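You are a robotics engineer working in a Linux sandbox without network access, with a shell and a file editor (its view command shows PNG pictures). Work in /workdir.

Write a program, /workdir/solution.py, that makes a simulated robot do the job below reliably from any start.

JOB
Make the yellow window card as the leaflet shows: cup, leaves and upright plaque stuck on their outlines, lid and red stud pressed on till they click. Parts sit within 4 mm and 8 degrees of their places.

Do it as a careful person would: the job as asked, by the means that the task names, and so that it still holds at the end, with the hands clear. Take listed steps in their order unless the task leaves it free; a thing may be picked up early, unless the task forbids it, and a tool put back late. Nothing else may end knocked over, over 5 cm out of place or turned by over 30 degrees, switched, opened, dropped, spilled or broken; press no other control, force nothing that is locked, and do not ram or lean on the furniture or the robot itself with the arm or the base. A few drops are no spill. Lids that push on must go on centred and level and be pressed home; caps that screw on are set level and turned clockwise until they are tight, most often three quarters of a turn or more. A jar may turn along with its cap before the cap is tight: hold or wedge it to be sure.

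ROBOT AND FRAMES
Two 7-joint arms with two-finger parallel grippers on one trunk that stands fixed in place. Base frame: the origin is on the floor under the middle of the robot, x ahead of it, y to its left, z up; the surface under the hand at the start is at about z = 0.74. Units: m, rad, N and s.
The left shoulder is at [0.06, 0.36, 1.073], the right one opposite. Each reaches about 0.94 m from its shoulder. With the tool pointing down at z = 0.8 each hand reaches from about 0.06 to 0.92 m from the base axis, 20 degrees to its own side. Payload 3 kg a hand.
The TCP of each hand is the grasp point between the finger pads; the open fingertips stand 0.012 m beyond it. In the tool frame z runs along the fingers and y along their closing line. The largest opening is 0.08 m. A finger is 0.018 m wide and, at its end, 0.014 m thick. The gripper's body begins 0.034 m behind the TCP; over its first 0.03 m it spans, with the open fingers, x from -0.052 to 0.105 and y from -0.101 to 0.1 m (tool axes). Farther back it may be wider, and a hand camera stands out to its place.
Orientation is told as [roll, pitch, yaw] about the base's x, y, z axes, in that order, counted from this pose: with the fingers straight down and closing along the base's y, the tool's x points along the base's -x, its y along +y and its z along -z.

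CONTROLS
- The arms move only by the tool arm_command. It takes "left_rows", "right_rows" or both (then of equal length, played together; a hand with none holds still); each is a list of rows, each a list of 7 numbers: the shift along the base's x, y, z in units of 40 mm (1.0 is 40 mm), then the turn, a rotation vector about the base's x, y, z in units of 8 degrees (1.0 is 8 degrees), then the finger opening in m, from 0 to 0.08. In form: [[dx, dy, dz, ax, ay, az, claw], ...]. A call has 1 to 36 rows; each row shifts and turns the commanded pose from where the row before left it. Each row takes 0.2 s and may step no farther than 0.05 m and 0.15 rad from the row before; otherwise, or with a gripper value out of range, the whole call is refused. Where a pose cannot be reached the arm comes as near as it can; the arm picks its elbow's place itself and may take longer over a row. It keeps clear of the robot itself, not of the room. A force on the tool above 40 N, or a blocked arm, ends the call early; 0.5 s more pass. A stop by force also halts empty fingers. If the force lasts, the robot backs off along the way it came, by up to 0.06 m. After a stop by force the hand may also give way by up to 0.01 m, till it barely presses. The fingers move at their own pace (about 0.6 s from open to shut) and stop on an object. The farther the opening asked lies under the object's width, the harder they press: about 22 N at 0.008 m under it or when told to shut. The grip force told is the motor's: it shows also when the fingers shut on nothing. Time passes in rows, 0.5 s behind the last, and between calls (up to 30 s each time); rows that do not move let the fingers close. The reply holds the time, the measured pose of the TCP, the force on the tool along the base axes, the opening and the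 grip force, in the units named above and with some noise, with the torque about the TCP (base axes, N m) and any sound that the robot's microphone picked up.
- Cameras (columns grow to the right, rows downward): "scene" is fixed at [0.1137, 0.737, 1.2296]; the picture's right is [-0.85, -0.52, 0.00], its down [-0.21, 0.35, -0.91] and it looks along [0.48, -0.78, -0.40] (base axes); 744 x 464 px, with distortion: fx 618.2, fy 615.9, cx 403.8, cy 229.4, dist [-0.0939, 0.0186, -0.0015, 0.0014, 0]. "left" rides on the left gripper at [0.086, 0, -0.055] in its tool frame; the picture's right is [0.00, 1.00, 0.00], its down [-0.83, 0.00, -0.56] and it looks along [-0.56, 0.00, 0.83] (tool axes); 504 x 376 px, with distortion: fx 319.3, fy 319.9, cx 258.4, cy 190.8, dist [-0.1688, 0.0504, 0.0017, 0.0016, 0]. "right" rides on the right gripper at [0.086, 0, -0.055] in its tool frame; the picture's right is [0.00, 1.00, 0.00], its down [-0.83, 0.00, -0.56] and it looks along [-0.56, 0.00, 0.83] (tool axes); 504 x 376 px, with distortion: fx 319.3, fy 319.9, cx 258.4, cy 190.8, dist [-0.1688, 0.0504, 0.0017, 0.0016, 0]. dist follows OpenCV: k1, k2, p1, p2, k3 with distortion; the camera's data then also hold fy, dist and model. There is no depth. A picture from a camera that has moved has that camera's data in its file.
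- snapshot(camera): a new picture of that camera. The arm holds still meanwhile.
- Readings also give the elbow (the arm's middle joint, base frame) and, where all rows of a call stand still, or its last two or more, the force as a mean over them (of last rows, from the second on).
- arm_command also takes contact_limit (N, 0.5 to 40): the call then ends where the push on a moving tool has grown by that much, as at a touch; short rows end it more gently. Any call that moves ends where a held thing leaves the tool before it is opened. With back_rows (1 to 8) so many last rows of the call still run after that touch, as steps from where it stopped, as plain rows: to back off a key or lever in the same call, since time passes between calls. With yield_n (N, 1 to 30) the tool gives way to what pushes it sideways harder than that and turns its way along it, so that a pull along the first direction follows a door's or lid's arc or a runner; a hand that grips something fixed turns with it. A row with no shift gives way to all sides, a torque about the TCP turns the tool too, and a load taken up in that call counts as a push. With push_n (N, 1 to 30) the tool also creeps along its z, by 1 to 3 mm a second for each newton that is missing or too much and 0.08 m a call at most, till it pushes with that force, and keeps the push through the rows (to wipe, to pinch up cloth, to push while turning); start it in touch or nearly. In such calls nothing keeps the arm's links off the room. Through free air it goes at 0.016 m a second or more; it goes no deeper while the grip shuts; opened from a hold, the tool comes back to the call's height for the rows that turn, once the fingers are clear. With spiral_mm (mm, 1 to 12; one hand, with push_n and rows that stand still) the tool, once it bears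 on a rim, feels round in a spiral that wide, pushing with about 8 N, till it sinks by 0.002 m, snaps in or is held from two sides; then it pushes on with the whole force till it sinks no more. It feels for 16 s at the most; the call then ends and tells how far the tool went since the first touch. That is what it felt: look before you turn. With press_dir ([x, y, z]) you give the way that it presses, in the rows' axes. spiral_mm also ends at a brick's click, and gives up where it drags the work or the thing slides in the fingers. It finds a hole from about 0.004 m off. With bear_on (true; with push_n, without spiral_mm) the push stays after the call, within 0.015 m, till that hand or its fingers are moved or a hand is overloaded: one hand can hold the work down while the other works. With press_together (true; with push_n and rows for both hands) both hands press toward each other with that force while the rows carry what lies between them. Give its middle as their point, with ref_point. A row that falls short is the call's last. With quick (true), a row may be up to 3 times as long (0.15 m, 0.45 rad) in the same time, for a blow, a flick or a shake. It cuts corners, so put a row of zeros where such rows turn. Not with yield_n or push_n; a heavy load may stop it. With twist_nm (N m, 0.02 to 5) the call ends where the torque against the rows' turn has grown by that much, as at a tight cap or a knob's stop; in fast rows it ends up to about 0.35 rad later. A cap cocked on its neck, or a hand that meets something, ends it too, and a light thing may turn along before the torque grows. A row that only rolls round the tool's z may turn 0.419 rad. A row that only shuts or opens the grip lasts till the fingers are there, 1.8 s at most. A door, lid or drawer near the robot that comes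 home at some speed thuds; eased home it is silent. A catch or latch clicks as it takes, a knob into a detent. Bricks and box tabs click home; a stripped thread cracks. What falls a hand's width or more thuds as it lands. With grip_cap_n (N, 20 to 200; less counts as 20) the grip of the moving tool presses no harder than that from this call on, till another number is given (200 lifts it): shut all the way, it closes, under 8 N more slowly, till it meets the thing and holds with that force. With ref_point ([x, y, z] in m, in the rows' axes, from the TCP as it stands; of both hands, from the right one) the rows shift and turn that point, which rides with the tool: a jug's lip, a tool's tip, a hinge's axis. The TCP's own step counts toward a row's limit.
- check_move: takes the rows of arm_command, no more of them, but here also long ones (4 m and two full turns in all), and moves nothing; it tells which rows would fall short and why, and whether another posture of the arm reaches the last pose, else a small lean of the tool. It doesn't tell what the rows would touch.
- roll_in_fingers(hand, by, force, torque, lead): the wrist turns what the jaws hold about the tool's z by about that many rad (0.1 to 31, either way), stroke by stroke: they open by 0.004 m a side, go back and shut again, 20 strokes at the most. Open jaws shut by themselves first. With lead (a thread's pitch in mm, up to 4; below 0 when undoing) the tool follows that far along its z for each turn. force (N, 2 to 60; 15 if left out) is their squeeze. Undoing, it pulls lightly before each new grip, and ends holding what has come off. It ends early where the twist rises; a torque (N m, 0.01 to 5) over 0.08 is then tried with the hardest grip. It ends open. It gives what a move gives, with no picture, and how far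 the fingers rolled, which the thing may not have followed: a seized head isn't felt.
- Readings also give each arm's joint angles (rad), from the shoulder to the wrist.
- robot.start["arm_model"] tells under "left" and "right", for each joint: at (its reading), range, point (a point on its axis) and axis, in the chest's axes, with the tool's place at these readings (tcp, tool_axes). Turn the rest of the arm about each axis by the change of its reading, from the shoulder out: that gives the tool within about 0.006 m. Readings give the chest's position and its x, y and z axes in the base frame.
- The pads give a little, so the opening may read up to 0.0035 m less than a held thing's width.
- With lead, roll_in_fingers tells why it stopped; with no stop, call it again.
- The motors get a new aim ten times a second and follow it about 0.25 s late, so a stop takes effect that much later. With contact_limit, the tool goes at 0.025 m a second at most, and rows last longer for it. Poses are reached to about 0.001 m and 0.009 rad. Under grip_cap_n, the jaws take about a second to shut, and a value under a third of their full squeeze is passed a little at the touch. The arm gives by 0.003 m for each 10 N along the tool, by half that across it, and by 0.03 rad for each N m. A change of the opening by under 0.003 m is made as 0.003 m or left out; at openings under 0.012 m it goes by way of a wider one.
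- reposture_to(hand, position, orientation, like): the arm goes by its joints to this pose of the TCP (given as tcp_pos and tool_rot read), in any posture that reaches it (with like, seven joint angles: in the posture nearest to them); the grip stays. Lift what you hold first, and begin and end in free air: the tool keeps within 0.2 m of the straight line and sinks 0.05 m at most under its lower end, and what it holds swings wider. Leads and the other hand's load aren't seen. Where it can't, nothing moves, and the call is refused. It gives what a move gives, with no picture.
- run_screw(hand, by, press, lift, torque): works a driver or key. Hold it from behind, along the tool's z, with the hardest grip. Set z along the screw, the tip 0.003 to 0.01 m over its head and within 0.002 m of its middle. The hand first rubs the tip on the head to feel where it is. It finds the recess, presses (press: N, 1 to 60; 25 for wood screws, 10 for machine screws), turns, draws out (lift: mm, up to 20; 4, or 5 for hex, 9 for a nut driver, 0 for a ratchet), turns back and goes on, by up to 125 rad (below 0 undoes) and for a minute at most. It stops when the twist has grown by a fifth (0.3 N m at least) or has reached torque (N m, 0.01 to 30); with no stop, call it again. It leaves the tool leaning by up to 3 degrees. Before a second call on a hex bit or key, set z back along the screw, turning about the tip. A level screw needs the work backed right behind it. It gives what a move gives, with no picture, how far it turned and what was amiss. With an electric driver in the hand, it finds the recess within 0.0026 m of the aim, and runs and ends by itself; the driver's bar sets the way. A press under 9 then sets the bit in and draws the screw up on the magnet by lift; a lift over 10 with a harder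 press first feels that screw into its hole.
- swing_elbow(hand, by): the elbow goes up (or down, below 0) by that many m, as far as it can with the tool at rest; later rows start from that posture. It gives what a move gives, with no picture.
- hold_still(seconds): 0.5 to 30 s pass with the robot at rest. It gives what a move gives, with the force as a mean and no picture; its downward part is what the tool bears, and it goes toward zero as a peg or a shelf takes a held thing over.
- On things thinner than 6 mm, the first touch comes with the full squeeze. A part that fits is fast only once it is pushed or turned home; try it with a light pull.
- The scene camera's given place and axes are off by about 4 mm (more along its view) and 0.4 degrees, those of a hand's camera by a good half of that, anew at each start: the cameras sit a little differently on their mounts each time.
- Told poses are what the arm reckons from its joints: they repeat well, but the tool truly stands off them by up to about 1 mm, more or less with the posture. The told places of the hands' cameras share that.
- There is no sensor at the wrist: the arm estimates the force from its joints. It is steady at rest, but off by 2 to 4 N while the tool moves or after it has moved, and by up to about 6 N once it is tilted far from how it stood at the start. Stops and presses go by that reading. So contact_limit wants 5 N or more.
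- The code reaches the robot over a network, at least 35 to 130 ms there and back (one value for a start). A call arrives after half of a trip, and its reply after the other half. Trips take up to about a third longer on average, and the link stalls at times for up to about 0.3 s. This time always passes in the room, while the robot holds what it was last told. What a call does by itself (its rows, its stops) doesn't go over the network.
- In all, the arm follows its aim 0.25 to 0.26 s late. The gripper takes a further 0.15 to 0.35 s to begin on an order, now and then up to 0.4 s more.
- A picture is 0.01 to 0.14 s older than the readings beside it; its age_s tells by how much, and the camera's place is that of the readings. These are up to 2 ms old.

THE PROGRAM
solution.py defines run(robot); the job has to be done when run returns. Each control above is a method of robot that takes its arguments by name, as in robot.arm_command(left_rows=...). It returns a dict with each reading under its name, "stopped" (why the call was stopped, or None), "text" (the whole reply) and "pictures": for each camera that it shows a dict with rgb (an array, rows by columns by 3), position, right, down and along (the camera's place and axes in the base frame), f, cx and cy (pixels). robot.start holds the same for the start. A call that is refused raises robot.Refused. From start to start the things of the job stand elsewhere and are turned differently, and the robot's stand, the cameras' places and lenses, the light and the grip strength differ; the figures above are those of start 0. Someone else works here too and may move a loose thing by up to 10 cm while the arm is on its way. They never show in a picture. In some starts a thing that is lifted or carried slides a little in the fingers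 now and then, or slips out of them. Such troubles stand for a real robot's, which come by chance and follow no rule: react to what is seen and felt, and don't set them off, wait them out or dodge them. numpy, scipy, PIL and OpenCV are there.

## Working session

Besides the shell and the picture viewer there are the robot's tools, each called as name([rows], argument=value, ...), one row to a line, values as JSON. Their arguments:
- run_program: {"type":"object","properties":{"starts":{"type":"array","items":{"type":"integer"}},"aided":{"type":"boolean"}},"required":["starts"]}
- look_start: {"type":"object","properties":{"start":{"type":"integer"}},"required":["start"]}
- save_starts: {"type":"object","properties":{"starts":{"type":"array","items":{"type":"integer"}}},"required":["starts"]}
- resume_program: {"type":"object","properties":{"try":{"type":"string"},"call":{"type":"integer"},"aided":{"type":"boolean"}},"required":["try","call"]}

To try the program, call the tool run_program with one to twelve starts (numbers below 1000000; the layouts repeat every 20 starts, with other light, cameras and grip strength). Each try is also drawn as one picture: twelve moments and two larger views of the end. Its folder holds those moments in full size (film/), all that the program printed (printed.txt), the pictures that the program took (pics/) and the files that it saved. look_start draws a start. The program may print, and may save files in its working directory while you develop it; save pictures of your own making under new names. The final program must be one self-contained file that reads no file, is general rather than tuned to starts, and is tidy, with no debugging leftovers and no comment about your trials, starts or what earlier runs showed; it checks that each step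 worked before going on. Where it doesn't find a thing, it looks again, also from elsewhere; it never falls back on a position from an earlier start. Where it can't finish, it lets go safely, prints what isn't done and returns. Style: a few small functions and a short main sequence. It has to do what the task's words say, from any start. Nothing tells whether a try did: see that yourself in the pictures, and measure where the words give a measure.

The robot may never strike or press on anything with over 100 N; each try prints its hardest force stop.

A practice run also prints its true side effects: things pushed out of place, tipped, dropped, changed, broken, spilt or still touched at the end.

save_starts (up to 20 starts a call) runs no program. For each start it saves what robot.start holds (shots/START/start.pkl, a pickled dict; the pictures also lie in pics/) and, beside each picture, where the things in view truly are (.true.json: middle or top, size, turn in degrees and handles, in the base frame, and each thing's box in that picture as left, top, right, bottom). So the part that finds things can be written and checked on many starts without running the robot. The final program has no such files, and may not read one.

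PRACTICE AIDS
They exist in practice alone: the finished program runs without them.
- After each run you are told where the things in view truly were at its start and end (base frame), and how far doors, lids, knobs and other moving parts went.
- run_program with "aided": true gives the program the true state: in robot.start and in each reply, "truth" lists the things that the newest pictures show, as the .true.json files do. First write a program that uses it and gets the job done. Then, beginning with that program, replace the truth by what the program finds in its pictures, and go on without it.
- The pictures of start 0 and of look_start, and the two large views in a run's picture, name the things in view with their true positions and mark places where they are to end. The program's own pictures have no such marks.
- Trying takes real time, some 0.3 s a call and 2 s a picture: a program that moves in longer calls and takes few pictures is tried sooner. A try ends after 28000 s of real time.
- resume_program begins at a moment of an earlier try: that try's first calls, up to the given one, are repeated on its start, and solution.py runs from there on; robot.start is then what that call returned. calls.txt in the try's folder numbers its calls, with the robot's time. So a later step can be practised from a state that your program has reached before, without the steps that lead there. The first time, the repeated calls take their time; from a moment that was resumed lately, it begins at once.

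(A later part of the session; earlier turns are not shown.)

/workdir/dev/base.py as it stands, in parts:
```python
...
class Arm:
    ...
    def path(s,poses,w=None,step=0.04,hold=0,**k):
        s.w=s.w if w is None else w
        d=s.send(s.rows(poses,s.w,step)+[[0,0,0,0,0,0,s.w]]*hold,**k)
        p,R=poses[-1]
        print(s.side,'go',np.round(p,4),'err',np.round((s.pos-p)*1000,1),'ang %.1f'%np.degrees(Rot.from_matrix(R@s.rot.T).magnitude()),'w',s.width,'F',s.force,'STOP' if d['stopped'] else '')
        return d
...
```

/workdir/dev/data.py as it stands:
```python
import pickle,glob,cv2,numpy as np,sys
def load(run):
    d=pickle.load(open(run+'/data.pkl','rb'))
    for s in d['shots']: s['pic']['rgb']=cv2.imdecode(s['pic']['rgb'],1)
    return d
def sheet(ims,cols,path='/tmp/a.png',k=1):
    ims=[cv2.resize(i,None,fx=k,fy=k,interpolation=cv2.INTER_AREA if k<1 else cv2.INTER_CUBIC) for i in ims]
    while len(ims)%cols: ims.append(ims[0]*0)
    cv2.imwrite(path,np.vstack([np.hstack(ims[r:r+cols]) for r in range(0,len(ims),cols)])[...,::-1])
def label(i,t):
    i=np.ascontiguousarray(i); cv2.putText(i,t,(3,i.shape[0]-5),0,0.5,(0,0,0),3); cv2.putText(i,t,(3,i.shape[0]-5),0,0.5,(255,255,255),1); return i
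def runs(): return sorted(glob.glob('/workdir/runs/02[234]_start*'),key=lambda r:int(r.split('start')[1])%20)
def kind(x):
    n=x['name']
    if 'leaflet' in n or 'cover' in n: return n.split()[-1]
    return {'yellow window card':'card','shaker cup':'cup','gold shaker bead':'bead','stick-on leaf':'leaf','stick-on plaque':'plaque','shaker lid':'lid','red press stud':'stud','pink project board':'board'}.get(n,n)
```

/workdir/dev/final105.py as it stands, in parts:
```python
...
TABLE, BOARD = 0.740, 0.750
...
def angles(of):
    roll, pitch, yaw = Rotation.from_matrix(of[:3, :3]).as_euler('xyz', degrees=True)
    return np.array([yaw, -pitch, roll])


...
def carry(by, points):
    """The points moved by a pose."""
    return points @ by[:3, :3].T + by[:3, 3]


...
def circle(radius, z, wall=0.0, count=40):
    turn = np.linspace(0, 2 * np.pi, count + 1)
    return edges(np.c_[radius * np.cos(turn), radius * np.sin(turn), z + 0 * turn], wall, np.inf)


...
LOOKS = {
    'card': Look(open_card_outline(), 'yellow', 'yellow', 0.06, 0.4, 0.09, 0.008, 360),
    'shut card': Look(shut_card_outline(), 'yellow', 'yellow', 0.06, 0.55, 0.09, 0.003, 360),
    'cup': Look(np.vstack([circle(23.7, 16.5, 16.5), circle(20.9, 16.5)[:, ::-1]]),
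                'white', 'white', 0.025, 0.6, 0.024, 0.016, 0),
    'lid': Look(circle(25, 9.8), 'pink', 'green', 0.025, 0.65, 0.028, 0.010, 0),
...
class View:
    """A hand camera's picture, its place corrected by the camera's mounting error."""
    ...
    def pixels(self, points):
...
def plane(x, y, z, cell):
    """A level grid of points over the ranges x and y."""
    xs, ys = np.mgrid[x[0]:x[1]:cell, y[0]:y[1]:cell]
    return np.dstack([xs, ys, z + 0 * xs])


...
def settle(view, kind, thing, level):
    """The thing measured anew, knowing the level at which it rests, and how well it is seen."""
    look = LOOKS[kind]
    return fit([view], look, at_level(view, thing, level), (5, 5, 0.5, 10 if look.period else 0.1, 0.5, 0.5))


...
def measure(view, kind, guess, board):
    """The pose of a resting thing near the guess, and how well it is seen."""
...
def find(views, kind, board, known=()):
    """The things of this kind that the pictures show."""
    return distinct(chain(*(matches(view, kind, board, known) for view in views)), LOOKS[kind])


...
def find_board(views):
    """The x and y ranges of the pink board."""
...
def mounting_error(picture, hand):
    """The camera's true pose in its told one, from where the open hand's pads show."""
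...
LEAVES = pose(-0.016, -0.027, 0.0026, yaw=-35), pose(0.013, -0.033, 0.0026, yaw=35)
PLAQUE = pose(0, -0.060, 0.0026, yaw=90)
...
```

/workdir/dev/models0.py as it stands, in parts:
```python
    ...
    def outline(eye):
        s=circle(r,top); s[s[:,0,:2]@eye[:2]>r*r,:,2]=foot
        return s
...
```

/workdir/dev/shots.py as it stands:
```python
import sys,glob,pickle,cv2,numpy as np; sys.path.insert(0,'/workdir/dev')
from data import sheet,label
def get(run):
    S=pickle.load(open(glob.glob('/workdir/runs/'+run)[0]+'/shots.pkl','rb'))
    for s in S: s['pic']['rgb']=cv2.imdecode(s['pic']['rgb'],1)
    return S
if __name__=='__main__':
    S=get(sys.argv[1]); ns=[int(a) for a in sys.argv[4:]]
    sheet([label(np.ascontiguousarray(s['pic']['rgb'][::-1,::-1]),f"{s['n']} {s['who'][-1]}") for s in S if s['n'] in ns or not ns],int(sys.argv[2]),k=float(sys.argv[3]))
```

```bash
cd /workdir && cat > dev/outl.py <<'EOF'
"""Where the printed outlines lie in the fitted card frame, from aided logs' pictures."""
import sys,glob; sys.path.insert(0,'/workdir/dev'); sys.path.insert(0,'/workdir')
import numpy as np,cv2
from final105 import *
from shots import get
tiles=[]
for run in sys.argv[1:]:
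    S=get(run)
    shots=[s for s in S if s['who'][-1]=='inspect' and s['card_kind']=='shut card']
    for s,z in ((shots[0],.0026),(shots[-1],.0076)):
        v=View(s['pic'],s['mount']); card,share=measure(v,'shut card',s['card'],s['board'])
        g=plane((-.052,.052),(-.078,-.008),z,.0002)
        im=cv2.remap(s['pic']['rgb'],np.float32(v.pixels(carry(card,g))),None,cv2.INTER_CUBIC).transpose(1,0,2)[::-1].copy()
        def P(p): return (int(round((p[0]+.052)/.0002)),int(round(im.shape[0]-1-(p[1]+.078)/.0002)))
        for k,pl in (('plaque',PLAQUE),('leaf',LEAVES[0]),('leaf',LEAVES[1])):
            for p in carry(pl,LOOKS[k].outline[:,0,:3]): cv2.circle(im,P(p),1,(255,0,0),-1)
        if z<.003:
            for p in LOOKS['shut card'].outline[:,0,:3]: cv2.circle(im,P(p),1,(0,0,255),-1)
        tiles.append(im)
cv2.imwrite('/tmp/a.png',np.vstack([np.hstack(tiles[i:i+2]) for i in range(0,len(tiles),2)])[...,::-1])
EOF
python dev/outl.py 104_start148 104_start140 104_start146; for d in runs/104_*; do grep -E "check_hold True plaque" $d/log.txt | tail -1 | cut -d']' -f2- | cut -c1-80; grep "inspect plaque" $d/log.txt | cut -c1-90; done
```

```text
 [1.7 0.1 -13.6][0.8 0.7 -0.2] Terr[0.6 0.0 -0.7] yaw-92.0 tilt1
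314 inspect plaque 1.0 [-2.3 -0.6 -0.2][-0.4 -0.1 0.0]Terr[-1.0 -0.8 0.9] yaw-92.0 tilt0
321 inspect plaque 1.0 [-2.3 -0.5 -0.2][-0.4 -0.1 -0.0]Terr[-0.8 -0.4 0.9] yaw-92.0 tilt0
 [1.0 0.1 -12.7][-0.1 0.7 -0.1] Terr[0.5 -0.4 -1.0] yaw-90.0 tilt1
326 inspect plaque 1.0 [-1.5 0.9 -0.2][-0.2 -0.1 0.0]Terr[-2.1 -0.3 0.3] yaw-89.0 tilt0
333 inspect plaque 1.0 [-1.4 1.0 -0.2][-0.1 -0.0 -0.0]Terr[-2.0 -0.5 0.6] yaw-89.0 tilt0
 [-0.2 0.0 -12.5][0.1 0.8 -0.1] Terr[0.7 0.2 0.4] yaw-88.0 tilt1
306 inspect plaque 1.0 [-1.9 -0.4 -0.2][0.4 -0.1 0.0]Terr[-0.2 0.3 1.2] yaw-88.0 tilt0
313 inspect plaque 1.0 [-2.0 -0.3 -0.2][0.4 -0.1 0.0]Terr[-0.2 0.3 1.5] yaw-88.0 tilt0
 [0.6 -0.3 -13.7][-0.7 1.2 -0.1] Terr[0.7 0.1 -0.0] yaw-89.0 tilt1
297 inspect plaque 1.0 [-2.0 -0.4 -0.1][0.4 0.0 -0.0]Terr[-0.8 0.1 1.4] yaw-89.0 tilt0
304 inspect plaque 1.0 [-1.9 -0.3 -0.1][0.5 0.0 -0.0]Terr[-0.1 -0.6 1.5] yaw-89.0 tilt0
 [0.9 -0.4 -13.9][-0.2 1.5 -0.2] Terr[1.1 0.0 0.7] yaw-91.0 tilt1
306 inspect plaque 1.0 [-1.6 -0.5 -0.2][0.4 -0.1 -0.0]Terr[-1.0 -0.3 1.8] yaw-90.0 tilt0
313 inspect plaque 1.0 [-1.5 -0.5 -0.2][0.5 -0.1 -0.0]Terr[-0.3 -0.9 1.9] yaw-90.0 tilt0
 [1.3 -0.1 -13.0][0.6 1.2 -0.0] Terr[0.5 0.1 0.4] yaw-90.0 tilt1
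320 inspect plaque 1.0 [-2.1 0.1 -0.1][-0.2 -0.0 0.0]Terr[-1.2 0.1 1.6] yaw-90.0 tilt0
327 inspect plaque 1.0 [-2.0 0.1 -0.1][-0.3 0.0 -0.0]Terr[-1.9 0.1 1.6] yaw-90.0 tilt0
 [1.0 0.1 -13.1][-0.4 1.2 0.0] Terr[0.9 1.2 0.8] yaw-89.0 tilt1
289 inspect plaque 1.0 [-2.0 -0.0 -0.1][0.4 0.0 -0.0]Terr[-1.3 0.2 2.3] yaw-89.0 tilt0
296 inspect plaque 1.0 [-1.8 0.1 -0.1][0.6 0.0 -0.0]Terr[-0.3 0.6 2.6] yaw-89.0 tilt0
 [1.4 -0.1 -13.2][-0.1 0.8 0.1] Terr[0.3 0.4 -0.2] yaw-92.0 tilt1
306 inspect plaque 1.0 [-1.6 -0.2 -0.2][0.0 -0.1 0.0]Terr[-0.8 -0.4 1.3] yaw-92.0 tilt0
313 inspect plaque 1.0 [-1.7 -0.2 -0.2][0.2 -0.0 -0.0]Terr[-1.2 0.1 1.5] yaw-92.0 tilt0
 [1.0 0.3 -13.2][-0.1 0.9 -0.2] Terr[1.1 0.6 0.6] yaw-91.0 tilt1
314 inspect plaque 1.0 [-2.0 -0.3 -0.2][-0.2 -0.1 -0.0]Terr[-0.8 -0.3 2.0] yaw-91.0 tilt0
321 inspect plaque 1.0 [-2.0 -0.3 -0.2][-0.1 -0.1 -0.0]Terr[-1.1 -0.7 1.9] yaw-92.0 tilt0
 [1.2 0.2 -13.6][-0.2 2.2 -0.0] Terr[0.5 -0.1 -0.3] yaw-89.0 tilt2
314 inspect plaque 1.0 [-2.0 -0.3 0.1][0.1 0.2 0.0]Terr[-1.7 -0.2 1.8] yaw-89.0 tilt0
321 inspect plaque 1.0 [-1.9 -0.2 0.1][0.0 0.2 0.0]Terr[-1.5 -0.4 2.0] yaw-90.0 tilt0
 [1.5 -0.0 -13.4][-0.2 1.8 -0.0] Terr[1.3 -0.3 0.6] yaw-91.0 tilt2
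306 inspect plaque 1.0 [-1.7 -0.0 -0.1][0.5 0.0 0.0]Terr[0.1 0.2 2.0] yaw-91.0 tilt0
313 inspect plaque 1.0 [-1.6 0.0 -0.0][0.5 0.1 -0.0]Terr[-0.1 0.2 2.3] yaw-91.0 tilt0
 [0.8 -0.1 -13.5][0.2 1.1 -0.0] Terr[0.1 -0.1 -0.6] yaw-91.0 tilt1
302 inspect plaque 0.0 
339 inspect plaque 1.0 [7.6 -0.8 -0.2][-0.2 -0.1 0.5]Terr[2.4 0.3 1.4] yaw-91.0 tilt0
364 inspect plaque 1.0 [-1.4 -0.3 -0.2][-0.2 -0.1 -0.0]Terr[-1.4 0.5 0.7] yaw-91.0 tilt0
371 inspect plaque 1.0 [-1.4 -0.3 -0.2][-0.1 -0.0 0.0]Terr[-1.9 0.5 0.7] yaw-91.0 tilt0
```

View /tmp/a.png

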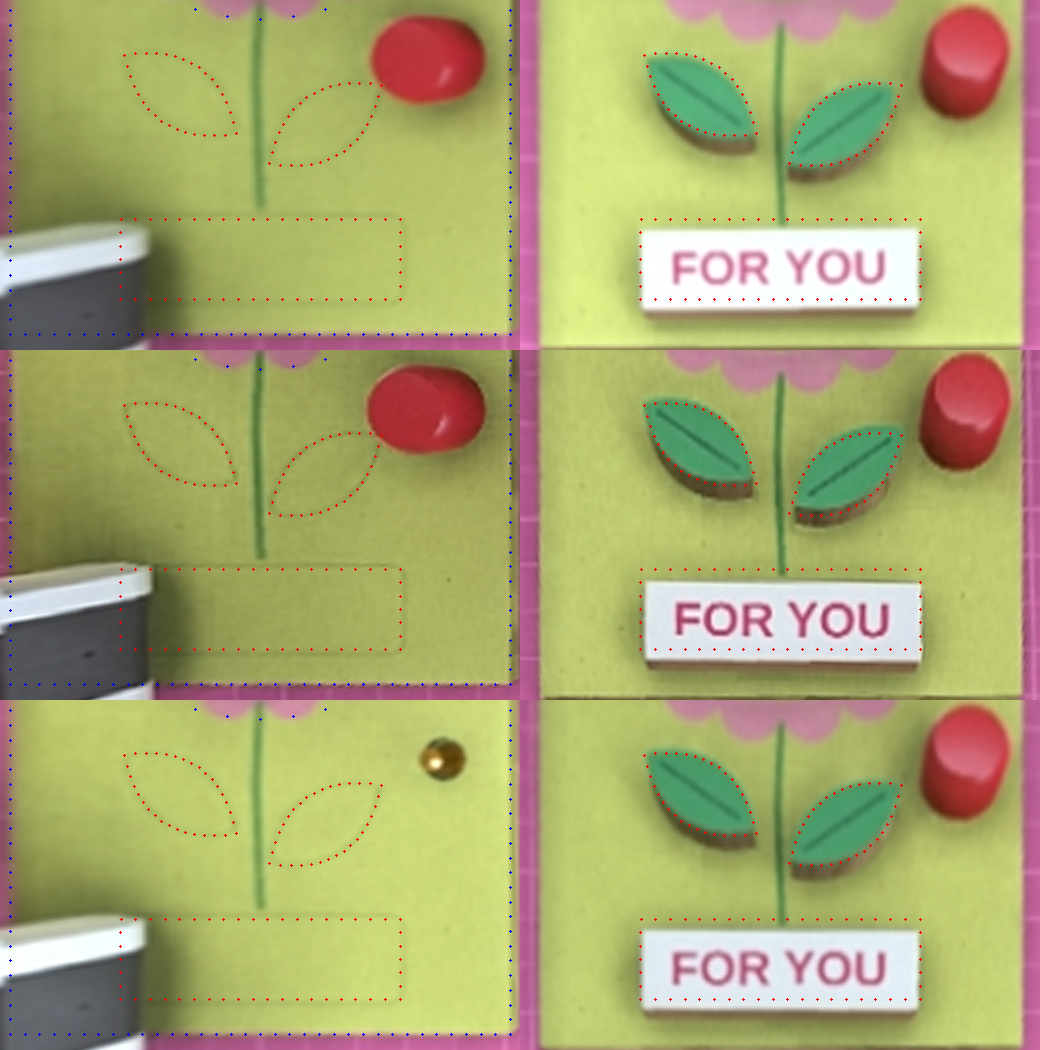

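run_program(starts=[410,411,412,413,414,415,416,417,418,419], aided=false)

```text
start 410: the program ran to its end; ended at 501 s after 328 calls; force stops 0; side effects: none; picture: runs/106_start410/film.png
truly, at the start (base frame, m): yellow window card middle [0.698, -0.067, 0.754], turned -116.0 degrees; shaker cup middle [0.54, 0.175, 0.758], turned -106.0 degrees; gold shaker bead middle [0.6, 0.06, 0.754], turned -36.0 degrees; gold shaker bead middle [0.682, 0.265, 0.754], turned -131.0 degrees; gold shaker bead middle [0.737, 0.162, 0.754], turned 37.0 degrees; stick-on leaf middle [0.78, -0.185, 0.761], turned -90.0 degrees; stick-on leaf middle [0.78, -0.255, 0.761], turned -90.0 degrees; stick-on plaque middle [0.7, -0.22, 0.761], turned -90.0 degrees; shaker lid middle [0.821, 0.219, 0.755], turned 81.0 degrees; red press stud middle [0.843, -0.124, 0.755], turned -78.0 degrees; pink project board middle [0.69, 0.015, 0.749], turned -90.0 degrees; yellow window card cover middle [0.734, 0.025, 0.76], turned to 11.0 degrees (shut 180.0, open 0.0)
truly, at the end (base frame, m): yellow window card middle [0.625, -0.033, 0.754], turned -91.0 degrees; shaker cup middle [0.654, -0.034, 0.759], turned -103.0 degrees; gold shaker bead middle [0.653, -0.023, 0.759], turned -7.0 degrees; gold shaker bead middle [0.66, -0.039, 0.759], turned -133.0 degrees; gold shaker bead middle [0.644, -0.039, 0.759], turned 67.0 degrees; stick-on leaf middle [0.599, -0.017, 0.756], turned -125.0 degrees; stick-on leaf middle [0.593, -0.045, 0.756], turned 125.0 degrees; stick-on plaque middle [0.564, -0.032, 0.756], turned -91.0 degrees; shaker lid middle [0.654, -0.034, 0.766], turned 89.0 degrees; red press stud middle [0.605, -0.07, 0.758], turned 3.0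 degrees
truly, parts that move: yellow window card cover turns from 180 (shut) to 0 (open) degrees: 11 at the start, 11 to 180.1 on the way, 179.7 at the end
The card is made.

start 411: the program ran to its end; ended at 544 s after 346 calls; force stops 0; side effects: none; picture: runs/106_start411/film.png
truly, at the start (base frame, m): yellow window card middle [0.577, -0.083, 0.754], turned -158.0 degrees; shaker cup middle [0.692, 0.106, 0.758], turned -54.0 degrees; gold shaker bead middle [0.805, 0.28, 0.754], turned -160.0 degrees; gold shaker bead middle [0.584, 0.23, 0.754], turned 148.0 degrees; gold shaker bead middle [0.538, 0.048, 0.754], turned -154.0 degrees; stick-on leaf middle [0.78, -0.235, 0.761], turned -90.0 degrees; stick-on leaf middle [0.78, -0.305, 0.761], turned -90.0 degrees; stick-on plaque middle [0.7, -0.27, 0.761], turned -90.0 degrees; shaker lid middle [0.603, 0.317, 0.755], turned 23.0 degrees; red press stud middle [0.582, 0.065, 0.755], turned 153.0 degrees; yellow window card cover middle [0.665, -0.038, 0.76], turned to 11.0 degrees (shut 180.0, open 0.0); pink project board middle [0.69, -0.035, 0.749], turned -90.0 degrees
truly, at the end (base frame, m): yellow window card middle [0.625, -0.033, 0.754], turned -90.0 degrees; shaker cup middle [0.656, -0.032, 0.759], turned 16.0 degrees; gold shaker bead middle [0.667, -0.035, 0.759], turned -78.0 degrees; gold shaker bead middle [0.657, -0.023, 0.759], turned -153.0 degrees; gold shaker bead middle [0.645, -0.037, 0.759], turned -85.0 degrees; stick-on leaf middle [0.592, -0.044, 0.756], turned 125.0 degrees; stick-on leaf middle [0.598, -0.016, 0.756], turned -125.0 degrees; stick-on plaque middle [0.563, -0.031, 0.756], turned -91.0 degrees; shaker lid middle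 [0.656, -0.032, 0.765], turned 92.0 degrees; red press stud middle [0.605, -0.069, 0.758], turned -116.0 degrees
truly, parts that move: yellow window card cover turns from 180 (shut) to 0 (open) degrees: 11 at the start, 11 to 180.1 on the way, 179.7 at the end
The card is made.

start 412: the program ran to its end; ended at 478 s after 318 calls; force stops 0; side effects: none; picture: runs/106_start412/film.png
truly, at the start (base frame, m): yellow window card middle [0.67, -0.135, 0.754], turned -90.0 degrees; shaker cup middle [0.616, 0.076, 0.758], turned -79.0 degrees; gold shaker bead middle [0.684, 0.087, 0.756], turned -132.0 degrees; gold shaker bead middle [0.533, 0.176, 0.754], turned -29.0 degrees; gold shaker bead middle [0.768, -0.094, 0.754], turned 36.0 degrees; stick-on leaf middle [0.73, -0.285, 0.761], turned -90.0 degrees; stick-on leaf middle [0.73, -0.355, 0.761], turned -90.0 degrees; stick-on plaque middle [0.65, -0.32, 0.761], turned -90.0 degrees; shaker lid middle [0.771, 0.075, 0.755], turned -43.0 degrees; red press stud middle [0.568, -0.082, 0.755], turned -99.0 degrees; yellow window card cover middle [0.661, -0.036, 0.76], turned to 11.0 degrees (shut 180.0, open 0.0); pink project board middle [0.64, -0.085, 0.749], turned -90.0 degrees
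truly, at the end (base frame, m): yellow window card middle [0.626, -0.044, 0.754], turned -88.0 degrees; shaker cup middle [0.655, -0.044, 0.759], turned -77.0 degrees; gold shaker bead middle [0.652, -0.032, 0.759], turned -130.0 degrees; gold shaker bead middle [0.664, -0.043, 0.759], turned -37.0 degrees; gold shaker bead middle [0.647, -0.049, 0.759], turned 37.0 degrees; stick-on leaf middle [0.595, -0.058, 0.756], turned 127.0 degrees; stick-on leaf middle [0.599, -0.027, 0.756], turned -124.0 degrees; stick-on plaque middle [0.564, -0.043, 0.756], turned -89.0 degrees; shaker lid middle [0.656, -0.044, 0.766], turned -52.0 degrees; red press stud middle [0.607, -0.081, 0.758], turned -9.0 degrees
truly, parts that move: yellow window card cover turns from 180 (shut) to 0 (open) degrees: 11 at the start, 11 to 180.1 on the way, 179.7 at the end
The card is made.

start 413: the program ran to its end; ended at 504 s after 319 calls; force stops 0; side effects: none; picture: runs/106_start413/film.png
truly, at the start (base frame, m): yellow window card middle [0.668, 0.103, 0.754], turned 100.0 degrees; shaker cup middle [0.649, 0.382, 0.758], turned 176.0 degrees; gold shaker bead middle [0.535, 0.147, 0.754], turned -14.0 degrees; gold shaker bead middle [0.751, 0.232, 0.754], turned -85.0 degrees; gold shaker bead middle [0.508, 0.274, 0.754], turned 2.0 degrees; stick-on leaf middle [0.73, -0.185, 0.761], turned -90.0 degrees; stick-on leaf middle [0.73, -0.255, 0.761], turned -90.0 degrees; stick-on plaque middle [0.65, -0.22, 0.761], turned -90.0 degrees; shaker lid middle [0.548, 0.339, 0.755], turned -166.0 degrees; red press stud middle [0.629, -0.098, 0.755], turned -156.0 degrees; yellow window card cover middle [0.694, 0.007, 0.76], turned to 11.0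 degrees (shut 180.0, open 0.0); pink project board middle [0.64, 0.015, 0.749], turned -90.0 degrees
truly, at the end (base frame, m): yellow window card middle [0.627, -0.034, 0.754], turned -90.0 degrees; shaker cup middle [0.658, -0.033, 0.759], turned -14.0 degrees; gold shaker bead middle [0.669, -0.038, 0.759], turned 157.0 degrees; gold shaker bead middle [0.658, -0.026, 0.759], turned 86.0 degrees; gold shaker bead middle [0.647, -0.04, 0.759], turned 170.0 degrees; stick-on leaf middle [0.602, -0.016, 0.756], turned -125.0 degrees; stick-on leaf middle [0.595, -0.047, 0.756], turned 125.0 degrees; stick-on plaque middle [0.566, -0.034, 0.756], turned -90.0 degrees; shaker lid middle [0.658, -0.033, 0.765], turned 3.0 degrees; red press stud middle [0.607, -0.071, 0.758], turned -68.0 degrees
truly, parts that move: yellow window card cover turns from 180 (shut) to 0 (open) degrees: 11 at the start, 10.9 to 180.1 on the way, 179.7 at the end
The card is made.

start 414: the program ran to its end; ended at 462 s after 301 calls; force stops 0; side effects: none; picture: runs/106_start414/film.png
truly, at the start (base frame, m): yellow window card middle [0.663, -0.042, 0.754], turned -21.0 degrees; shaker cup middle [0.677, 0.384, 0.758], turned 174.0 degrees; gold shaker bead middle [0.66, 0.256, 0.754], turned 8.0 degrees; gold shaker bead middle [0.532, 0.364, 0.754], turned -153.0 degrees; gold shaker bead middle [0.515, 0.275, 0.754], turned -112.0 degrees; stick-on leaf middle [0.68, -0.185, 0.761], turned -90.0 degrees; stick-on leaf middle [0.68, -0.255, 0.761], turned -90.0 degrees; stick-on plaque middle [0.6, -0.22, 0.761], turned -90.0 degrees; shaker lid middle [0.723, 0.278, 0.755], turned -88.0 degrees; red press stud middle [0.709, -0.19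, 0.755], turned 101.0 degrees; pink project board middle [0.59, 0.015, 0.749], turned -90.0 degrees; yellow window card cover middle [0.567, -0.014, 0.76], turned to 11.0 degrees (shut 180.0, open 0.0); window card leaflet middle [0.922, -0.097, 0.873], turned -86.0 degrees
truly, at the end (base frame, m): yellow window card middle [0.628, -0.036, 0.754], turned -90.0 degrees; shaker cup middle [0.658, -0.035, 0.759], turned 104.0 degrees; gold shaker bead middle [0.658, -0.025, 0.759], turned -73.0 degrees; gold shaker bead middle [0.668, -0.043, 0.759], turned 132.0 degrees; gold shaker bead middle [0.648, -0.041, 0.759], turned 174.0 degrees; stick-on leaf middle [0.597, -0.05, 0.756], turned 125.0 degrees; stick-on leaf middle [0.601, -0.019, 0.756], turned -124.0 degrees; stick-on plaque middle [0.567, -0.036, 0.756], turned -90.0 degrees; shaker lid middle [0.658, -0.035, 0.765], turned -158.0 degrees; red press stud middle [0.609, -0.073, 0.758], turned -165.0 degrees
truly, parts that move: yellow window card cover turns from 180 (shut) to 0 (open) degrees: 11 at the start, 11 to 180.1 on the way, 179.7 at the end
The card is made.

start 415: the program ran to its end; ended at 462 s after 320 calls; force stops 0; side effects: none; picture: runs/106_start415/film.png
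truly, at the start (base frame, m): yellow window card middle [0.713, 0.079, 0.754], turned 38.0 degrees; shaker cup middle [0.756, 0.252, 0.76], turned -105.0 degrees; gold shaker bead middle [0.845, 0.223, 0.754], turned 159.0 degrees; gold shaker bead middle [0.726, 0.371, 0.754], turned 9.0 degrees; gold shaker bead middle [0.871, 0.025, 0.744], turned -65.0 degrees; stick-on leaf middle [0.78, -0.185, 0.761], turned -90.0 degrees; stick-on leaf middle [0.78, -0.255, 0.761], turned -90.0 degrees; stick-on plaque middle [0.7, -0.22, 0.761], turned -90.0 degrees; shaker lid middle [0.585, 0.16, 0.755], turned 180.0 degrees; red press stud middle [0.603, -0.243, 0.755], turned -40.0 degrees; yellow window card cover middle [0.641, 0.011, 0.76], turned to 11.0 degrees (shut 180.0, open 0.0); pink project board middle [0.69, 0.015, 0.749], turned -90.0 degrees
truly, at the end (base frame, m): yellow window card middle [0.716, 0.079, 0.754], turned 39.0 degrees; shaker cup middle [0.698, 0.103, 0.759], turned -106.0 degrees; gold shaker bead middle [0.688, 0.095, 0.759], turned 158.0 degrees; gold shaker bead middle [0.705, 0.098, 0.759], turned 7.0 degrees; gold shaker bead middle [0.881, -0.033, 0.744], turned -65.0 degrees; stick-on leaf middle [0.78, -0.185, 0.761], turned -90.0 degrees; stick-on leaf middle [0.78, -0.255, 0.761], turned -90.0 degrees; stick-on plaque middle [0.7, -0.22, 0.761], turned -90.0 degrees; shaker lid middle [0.585, 0.16, 0.755], turned 180.0 degrees; red press stud middle [0.603, -0.243, 0.755], turned -40.0 degrees
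truly, parts that move: yellow window card cover turns from 180 (shut) to 0 (open) degrees: 11 at the start, 10.9 to 11 on the way, 10.9 at the end
Not done: beads, lid, fold, stud, first leaf, second leaf, plaque (the bead cannot be picked up).

start 416: the program ran to its end; ended at 463 s after 301 calls; force stops 0; side effects: none; picture: runs/106_start416/film.png
truly, at the start (base frame, m): yellow window card middle [0.58, 0.003, 0.754], turned 120.0 degrees; shaker cup middle [0.767, 0.386, 0.758], turned -80.0 degrees; gold shaker bead middle [0.763, 0.241, 0.754], turned 94.0 degrees; gold shaker bead middle [0.706, 0.386, 0.754], turned -45.0 degrees; gold shaker bead middle [0.643, 0.14, 0.754], turned -94.0 degrees; stick-on leaf middle [0.73, -0.185, 0.761], turned -90.0 degrees; stick-on leaf middle [0.73, -0.255, 0.761], turned -90.0 degrees; stick-on plaque middle [0.65, -0.22, 0.761], turned -90.0 degrees; shaker lid middle [0.665, 0.298, 0.755], turned -174.0 degrees; red press stud middle [0.495, -0.247, 0.755], turned -148.0 degrees; yellow window card cover middle [0.637, -0.079, 0.76], turned to 11.0 degrees (shut 180.0, open 0.0); pink project board middle [0.64, 0.015, 0.749], turned -90.0 degrees; window card leaflet middle [0.92, -0.032, 0.873], turned -89.0 degrees
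truly, at the end (base frame, m): yellow window card middle [0.625, -0.031, 0.754], turned -90.0 degrees; shaker cup middle [0.655, -0.032, 0.759], turned 71.0 degrees; gold shaker bead middle [0.667, -0.034, 0.759], turned -115.0 degrees; gold shaker bead middle [0.654, -0.022, 0.759], turned 112.0 degrees; gold shaker bead middle [0.646, -0.04, 0.759], turned 56.0 degrees; stick-on leaf middle [0.593, -0.045, 0.756], turned 126.0 degrees; stick-on leaf middle [0.599, -0.015, 0.756], turned -125.0 degrees; stick-on plaque middle [0.563, -0.033, 0.756], turned -90.0 degrees; shaker lid middle [0.655, -0.032, 0.766], turned -23.0 degrees; red press stud middle [0.606, -0.069, 0.758], turned -59.0 degrees
truly, parts that move: yellow window card cover turns from 180 (shut) to 0 (open) degrees: 11 at the start, 11 to 180.1 on the way, 179.7 at the end
The card is made.

start 417: the program ran to its end; ended at 464 s after 301 calls; force stops 0; side effects: none; picture: runs/106_start417/film.png
truly, at the start (base frame, m): yellow window card middle [0.494, 0.051, 0.754], turned 114.0 degrees; shaker cup middle [0.732, 0.421, 0.758], turned -67.0 degrees; gold shaker bead middle [0.589, 0.402, 0.754], turned 174.0 degrees; gold shaker bead middle [0.549, 0.192, 0.754], turned -114.0 degrees; gold shaker bead middle [0.471, 0.205, 0.754], turned -34.0 degrees; stick-on leaf middle [0.68, -0.135, 0.761], turned -90.0 degrees; stick-on leaf middle [0.68, -0.205, 0.761], turned -90.0 degrees; stick-on plaque middle [0.6, -0.17, 0.761], turned -90.0 degrees; shaker lid middle [0.699, 0.056, 0.755], turned -111.0 degrees; red press stud middle [0.49, -0.22, 0.755], turned 93.0 degrees; yellow window card cover middle [0.542, -0.036, 0.76], turned to 11.0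 degrees (shut 180.0, open 0.0); pink project board middle [0.59, 0.065, 0.749], turned -90.0 degrees
truly, at the end (base frame, m): yellow window card middle [0.624, -0.029, 0.754], turned -90.0 degrees; shaker cup middle [0.655, -0.029, 0.759], turned 94.0 degrees; gold shaker bead middle [0.655, -0.018, 0.759], turned -25.0 degrees; gold shaker bead middle [0.647, -0.035, 0.759], turned 46.0 degrees; gold shaker bead middle [0.667, -0.033, 0.759], turned 127.0 degrees; stick-on leaf middle [0.592, -0.043, 0.756], turned 126.0 degrees; stick-on leaf middle [0.598, -0.012, 0.756], turned -124.0 degrees; stick-on plaque middle [0.562, -0.028, 0.756], turned -90.0 degrees; shaker lid middle [0.655, -0.029, 0.766], turned 50.0 degrees; red press stud middle [0.604, -0.066, 0.758], turned -176.0 degrees
truly, parts that move: yellow window card cover turns from 180 (shut) to 0 (open) degrees: 11 at the start, 11 to 180.1 on the way, 179.7 at the end
The card is made.

start 418: the program ran to its end; ended at 497 s after 326 calls; force stops 0; side effects: none; picture: runs/106_start418/film.png
truly, at the start (base frame, m): yellow window card middle [0.651, 0.028, 0.754], turned 178.0 degrees; shaker cup middle [0.506, 0.077, 0.758], turned -155.0 degrees; gold shaker bead middle [0.517, 0.24, 0.754], turned -57.0 degrees; gold shaker bead middle [0.621, 0.456, 0.754], turned -148.0 degrees; gold shaker bead middle [0.516, -0.019, 0.754], turned -51.0 degrees; stick-on leaf middle [0.73, -0.135, 0.761], turned -90.0 degrees; stick-on leaf middle [0.73, -0.205, 0.761], turned -90.0 degrees; stick-on plaque middle [0.65, -0.17, 0.761], turned -90.0 degrees; shaker lid middle [0.779, 0.237, 0.755], turned -174.0 degrees; red press stud middle [0.592, -0.094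, 0.755], turned -26.0 degrees; pink project board middle [0.64, 0.065, 0.749], turned -90.0 degrees; yellow window card cover middle [0.75, 0.033, 0.76], turned to 11.0 degrees (shut 180.0, open 0.0)
truly, at the end (base frame, m): yellow window card middle [0.621, -0.029, 0.754], turned -90.0 degrees; shaker cup middle [0.652, -0.029, 0.76], turned -65.0 degrees; gold shaker bead middle [0.646, -0.034, 0.759], turned 39.0 degrees; gold shaker bead middle [0.662, -0.036, 0.759], turned -59.0 degrees; gold shaker bead middle [0.652, -0.018, 0.759], turned 39.0 degrees; stick-on leaf middle [0.589, -0.042, 0.756], turned 125.0 degrees; stick-on leaf middle [0.596, -0.015, 0.756], turned -125.0 degrees; stick-on plaque middle [0.56, -0.029, 0.756], turned -90.0 degrees; shaker lid middle [0.652, -0.029, 0.767], turned -83.0 degrees; red press stud middle [0.601, -0.066, 0.758], turned 66.0 degrees
truly, parts that move: yellow window card cover turns from 180 (shut) to 0 (open) degrees: 11 at the start, 11 to 180.1 on the way, 179.7 at the end
The card is made.

start 419: the program ran to its end; ended at 441 s after 293 calls; force stops 1, the hardest at 40 N; side effects: none; picture: runs/106_start419/film.png
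truly, at the start (base frame, m): yellow window card middle [0.709, 0.054, 0.754], turned -72.0 degrees; shaker cup middle [0.654, 0.369, 0.758], turned 76.0 degrees; gold shaker bead middle [0.839, 0.092, 0.754], turned -62.0 degrees; gold shaker bead middle [0.552, 0.022, 0.754], turned 147.0 degrees; gold shaker bead middle [0.534, 0.133, 0.754], turned -95.0 degrees; stick-on leaf middle [0.78, -0.135, 0.761], turned -90.0 degrees; stick-on leaf middle [0.78, -0.205, 0.761], turned -90.0 degrees; stick-on plaque middle [0.7, -0.17, 0.761], turned -90.0 degrees; shaker lid middle [0.797, 0.42, 0.755], turned 36.0 degrees; red press stud middle [0.591, -0.19, 0.755], turned -8.0 degrees; yellow window card cover middle [0.671, 0.146, 0.76], turned to 11.0 degrees (shut 180.0, open 0.0); pink project board middle [0.69, 0.065, 0.749], turned -90.0 degrees
truly, at the end (base frame, m): yellow window card middle [0.627, -0.028, 0.754], turned -90.0 degrees; shaker cup middle [0.658, -0.029, 0.759], turned 56.0 degrees; gold shaker bead middle [0.658, -0.02, 0.759], turned -60.0 degrees; gold shaker bead middle [0.666, -0.037, 0.759], turned 130.0 degrees; gold shaker bead middle [0.648, -0.034, 0.759], turned -131.0 degrees; stick-on leaf middle [0.594, -0.042, 0.756], turned 125.0 degrees; stick-on leaf middle [0.601, -0.011, 0.756], turned -125.0 degrees; stick-on plaque middle [0.565, -0.029, 0.756], turned -90.0 degrees; shaker lid middle [0.658, -0.029, 0.766], turned 16.0 degrees; red press stud middle [0.607, -0.065, 0.758], turned 78.0 degrees
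truly, parts that move: yellow window card cover turns from 180 (shut) to 0 (open) degrees: 11 at the start, 11 to 180.1 on the way, 179.7 at the end
The card is made.
```

```bash
cd /workdir; cat dev/mont.py; ls runs/106_start415/pics | grep png | tr '\n' ' '; python - <<'EOF'
import json,glob
for f in sorted(glob.glob('/workdir/runs/106_start415/pics/*.json'))[25:]:
    d=json.load(open(f)); print(f[-14:-5],d['position'],d['along'])
EOF
```

```text
import cv2,glob,numpy as np,sys,os
# usage: mont.py run cols scale [names...]
run=glob.glob('/workdir/runs/'+sys.argv[1]+'*')[0]; cols=int(sys.argv[2]); k=float(sys.argv[3])
fs=[f for n in sys.argv[4:] for f in sorted(glob.glob(f'{run}/pics/{n}.png'))]
ims=[]
for f in fs:
    i=cv2.imread(f)
    if 'scene' not in f: i=cv2.rotate(i,cv2.ROTATE_180)
    else: i=cv2.resize(i,(504,314)); i=np.vstack([i,np.zeros((62,504,3),np.uint8)])
    i=cv2.resize(i,None,fx=k,fy=k,interpolation=cv2.INTER_CUBIC if k>1 else cv2.INTER_AREA)
    cv2.putText(i,os.path.basename(f)[:-4],(5,i.shape[0]-8),0,0.6,(255,255,255),2); ims.append(i)
while len(ims)%cols: ims.append(ims[0]*0)
cv2.imwrite('/tmp/a.png',np.vstack([np.hstack(ims[r:r+cols]) for r in range(0,len(ims),cols)]))
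000_left.png 000_right.png 000_scene.png 006_left.png 008_left.png 016_right.png 018_right.png 026_left.png 028_left.png 036_left.png 038_left.png 048_left.png 057_left.png 059_left.png 062_left.png 069_left.png 071_left.png 083_left.png 085_left.png 088_left.png 095_left.png 097_left.png 108_left.png 112_left.png 114_left.png 124_right.png 126_right.png 136_right.png 138_right.png 148_right.png 151_right.png 161_right.png 163_right.png 173_right.png 175_right.png 185_right.png 187_right.png 197_right.png 199_right.png 224_left.png 235_left.png 246_left.png 257_left.png 265_right.png 267_right.png 276_right.png 278_right.png 288_right.png 290_right.png 300_right.png 302_right.png 311_right.png 313_right.png 323_right.png 325_right.png 334_right.png 337_right.png 346_right.png 348_right.png 124_right [0.9208, -0.0187, 0.9231] [-0.0731, -0.0268, -0.997]
126_right [0.9227, -0.0197, 0.8789] [-0.0655, -0.0227, -0.9976]
136_right [0.9224, -0.0193, 0.9233] [-0.0648, -0.028, -0.9975]
138_right [0.9225, -0.0197, 0.8777] [-0.072, -0.0202, -0.9972]
148_right [0.9222, -0.0201, 0.9236] [-0.0681, -0.0224, -0.9974]
151_right [0.9223, -0.0182, 0.8777] [-0.0751, -0.0255, -0.9968]
161_right [0.9214, -0.019, 0.9237] [-0.0682, -0.0283, -0.9973]
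163_right [0.9219, -0.0186, 0.8788] [-0.0684, -0.0286, -0.9972]
173_right [0.9227, -0.0198, 0.9238] [-0.0727, -0.0212, -0.9971]
175_right [0.9214, -0.0182, 0.8787] [-0.0679, -0.0289, -0.9973]
185_right [0.9224, -0.019, 0.9245] [-0.0669, -0.0278, -0.9974]
187_right [0.9214, -0.0196, 0.8774] [-0.0689, -0.0204, -0.9974]
197_right [0.9219, -0.0194, 0.9238] [-0.0712, -0.0266, -0.9971]
199_right [0.9227, -0.0197, 0.8781] [-0.0717, -0.0266, -0.9971]
/224_left [0.6271, 0.0484, 0.9045] [0.4412, 0.3551, -0.8242]
/235_left [0.6408, 0.1687, 0.9044] [0.3504, -0.4407, -0.8264]
/246_left [0.7042, 0.1865, 0.9052] [-0.0591, -0.5518, -0.8319]
/257_left [0.6107, 0.1112, 0.9044] [0.5653, -0.052, -0.8232]
265_right [0.9229, -0.0195, 0.923] [-0.0752, -0.0254, -0.9969]
267_right [0.9229, -0.0186, 0.8783] [-0.0756, -0.0248, -0.9969]
276_right [0.9225, -0.0186, 0.923] [-0.0703, -0.0247, -0.9972]
278_right [0.922, -0.0197, 0.8792] [-0.0706, -0.0239, -0.9972]
288_right [0.9218, -0.0201, 0.9246] [-0.0674, -0.0229, -0.9975]
290_right [0.9219, -0.0184, 0.8783] [-0.0696, -0.024, -0.9973]
300_right [0.9222, -0.0195, 0.9237] [-0.0717, -0.0251, -0.9971]
302_right [0.922, -0.0194, 0.8782] [-0.0716, -0.0242, -0.9971]
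311_right [0.9222, -0.0201, 0.923] [-0.0679, -0.0217, -0.9975]
313_right [0.9217, -0.0188, 0.8782] [-0.0717, -0.0331, -0.9969]
323_right [0.9224, -0.0192, 0.9235] [-0.0709, -0.0233, -0.9972]
325_right [0.9219, -0.0198, 0.8783] [-0.0714, -0.0228, -0.9972]
334_right [0.9223, -0.0188, 0.9239] [-0.0673, -0.031, -0.9972]
337_right [0.9224, -0.0195, 0.8775] [-0.0713, -0.0202, -0.9973]
346_right [0.9227, -0.0197, 0.9239] [-0.0714, -0.0213, -0.9972]
348_right [0.9214, -0.0193, 0.878] [-0.0706, -0.0217, -0.9973]
```

View /workdir/runs/106_start415/film.png

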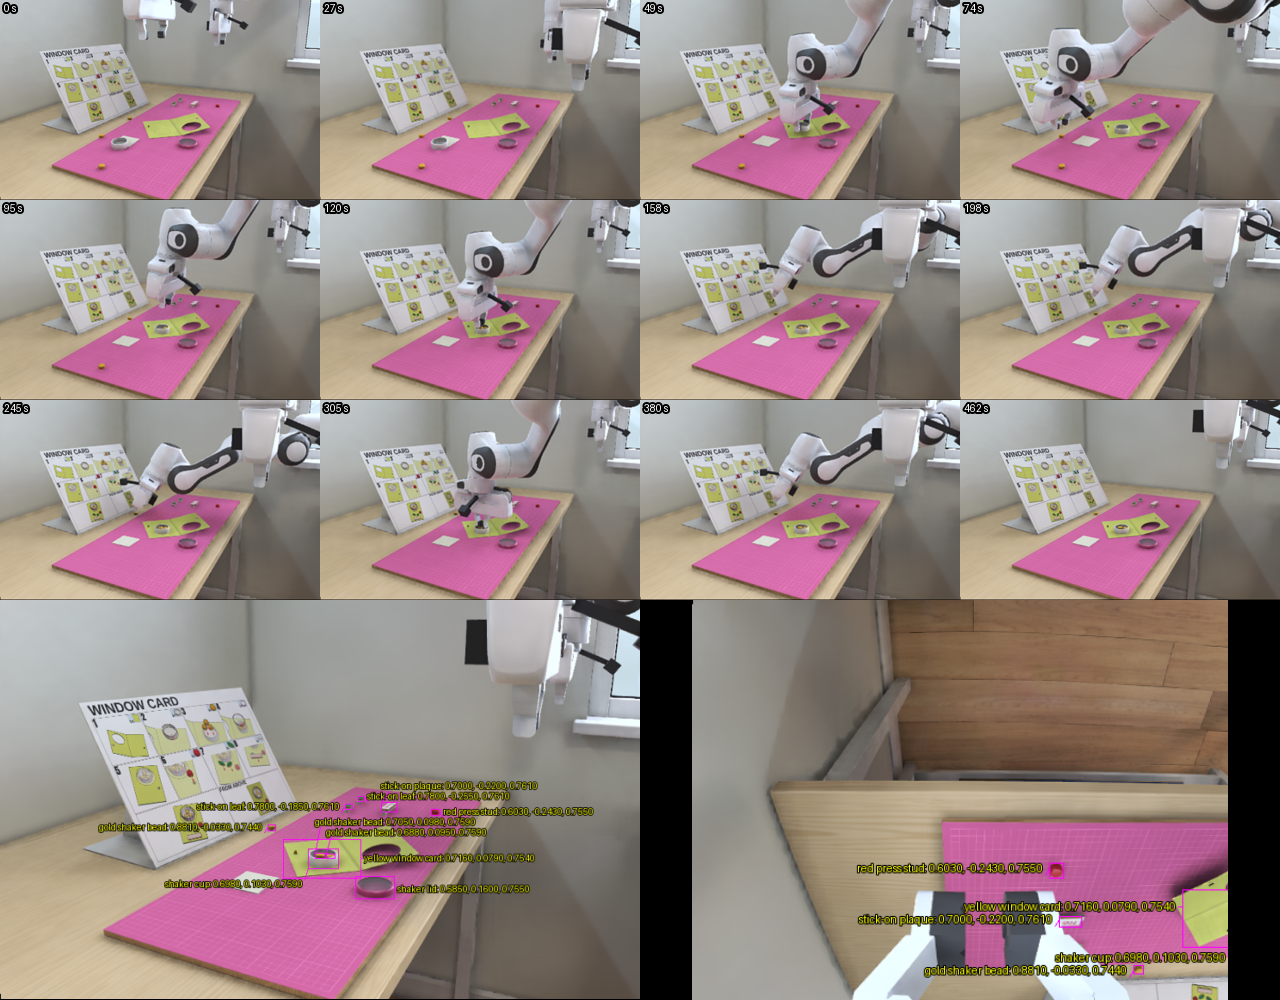

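```bash
cd /workdir && python dev/mont.py 106_start415 3 0.85 108_left 112_left 114_left 124_right 126_right 138_right && sed -n 95,135p runs/106_start415/calls.txt | tr '\n' ';'
```

```text
95 143.9 s arm_command;96 145.8 s reposture_to;97 147.2 s arm_command;98 149.1 s reposture_to;99 157.7 s arm_command;100 158.7 s arm_command;101 158.8 s snapshot;102 160.6 s arm_command;103 160.7 s snapshot;104 161.9 s arm_command;105 163.1 s arm_command;106 164.4 s arm_command;107 165.4 s arm_command;108 166.8 s arm_command;109 168.2 s arm_command;110 169.6 s arm_command;111 171.4 s arm_command;112 171.5 s snapshot;113 173.3 s arm_command;114 173.4 s snapshot;115 174.6 s arm_command;116 175.8 s arm_command;117 177.1 s arm_command;118 178.1 s arm_command;119 179.7 s arm_command;120 180.9 s arm_command;121 182.3 s arm_command;122 184.4 s arm_command;123 184.4 s snapshot;124 186.2 s arm_command;125 186.3 s snapshot;126 187.6 s arm_command;127 188.8 s arm_command;128 190.1 s arm_command;129 191.1 s arm_command;130 192.5 s arm_command;131 194.1 s arm_command;132 195.5 s arm_command;133 197.6 s arm_command;134 197.7 s snapshot;135 199.4 s arm_command;
```

View /tmp/a.png

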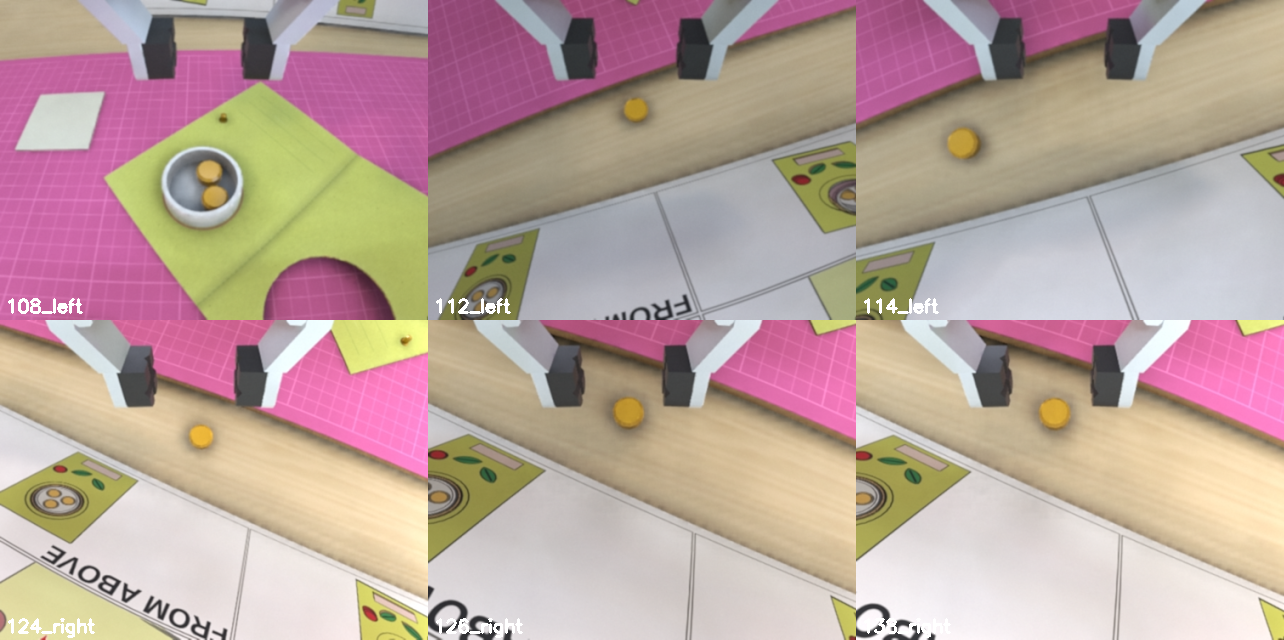

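```bash
cd /workdir && cat > dev/unaided.py <<'EOF'
import sys,json,glob; sys.path.insert(0,'/workdir/dev')
import numpy as np,cv2
def pic(run,name):
    f=glob.glob(f'/workdir/runs/{run}/pics/{name}.json')[0]; d=json.load(open(f)); d['rgb']=cv2.imread(f[:-4]+'png')[...,::-1].copy(); return d
def hand_of(p):
    c=np.eye(4); c[:3,:3]=np.array([p['right'],p['down'],p['along']]).T; c[:3,3]=p['position']
    a=np.radians(34); m=np.eye(4); m[:3,:3]=np.array([[0,1,0],[np.cos(a),0,np.sin(a)],[np.sin(a),0,-np.cos(a)]]).T; m[:3,3]=-.086,0,.055
    return c@np.linalg.inv(m)
EOF
python - <<'EOF'
import sys; sys.path.insert(0,'/workdir/dev')
from unaided import *
from final105 import *
np.set_printoptions(precision=1,suppress=True)
R='106_start415'
M={}
for s in 'left','right':
    p=pic(R,'000_'+s); h=hand_of(p); h[:3,:3]=np.eye(3); M[s]=mounting_error(p,h); print(s,h[:3,3]*1000,M[s][:3,3]*1000,angles(M[s]))
V=lambda n:View(pic(R,n),M[n.split('_')[1]])
board=find_board([V(n) for n in('006_left','008_left','016_right','018_right')]); print(board*1000)
for n in '112_left','114_left','124_right','126_right','138_right':
    v=V(n)
    for t in find([v],'bead',board):
        print(n,t[:3,3]*1000,[( (s[0][:3,3]*1000).round(1).tolist(),round(s[1],2)) for s in (settle(v,'bead',t,l) for l in (BOARD,TABLE))], 'hand',hand_of(v.picture)[:3,3]*1000,angles(hand_of(v.picture)))
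EOF
```

```text
left [ 657.5  225.4 1064.3] [ 0.2 -0.5 -3.5] [-0.1  0.  -0. ]
right [ 607.5 -242.  1023. ] [-5.3  2.2 -4. ] [-0.1  0.1  0. ]
[[ 530.  850.]
 [-384.  412.]]
112_left [869.8  25.6 739.9] [([873.0, 24.4, 750.0], np.float64(0.57)), ([869.8, 25.7, 739.9], np.float64(1.0))] hand [867.5  26.8 833. ] [159.6 -29.8  -0.1]
114_left [879.3 -33.3 739.9] [([882.6, -29.7, 750.0], np.float64(0.42)), ([879.3, -33.4, 739.9], np.float64(0.8))] hand [868.1  26.6 789.1] [160.1 -29.7  -0. ]
124_right [879.7 -33.3 739.9] [([882.6, -31.9, 750.0], np.float64(0.55)), ([879.7, -33.3, 739.9], np.float64(1.0))] hand [876.1 -35.3 832.8] [-159.6  -29.5   -0. ]
126_right [880.1 -33.5 739.9] [([883.8, -31.9, 750.0], np.float64(0.48)), ([880.1, -33.5, 739.9], np.float64(0.8))] hand [878.5 -35.6 788.2] [-160.1  -30.    -0.1]
138_right [879.8 -33.8 739.9] [([883.8, -32.1, 750.0], np.float64(0.48)), ([879.8, -33.9, 739.9], np.float64(0.9))] hand [877.7 -35.4 787.3] [-160.3  -29.7   -0.4]
```

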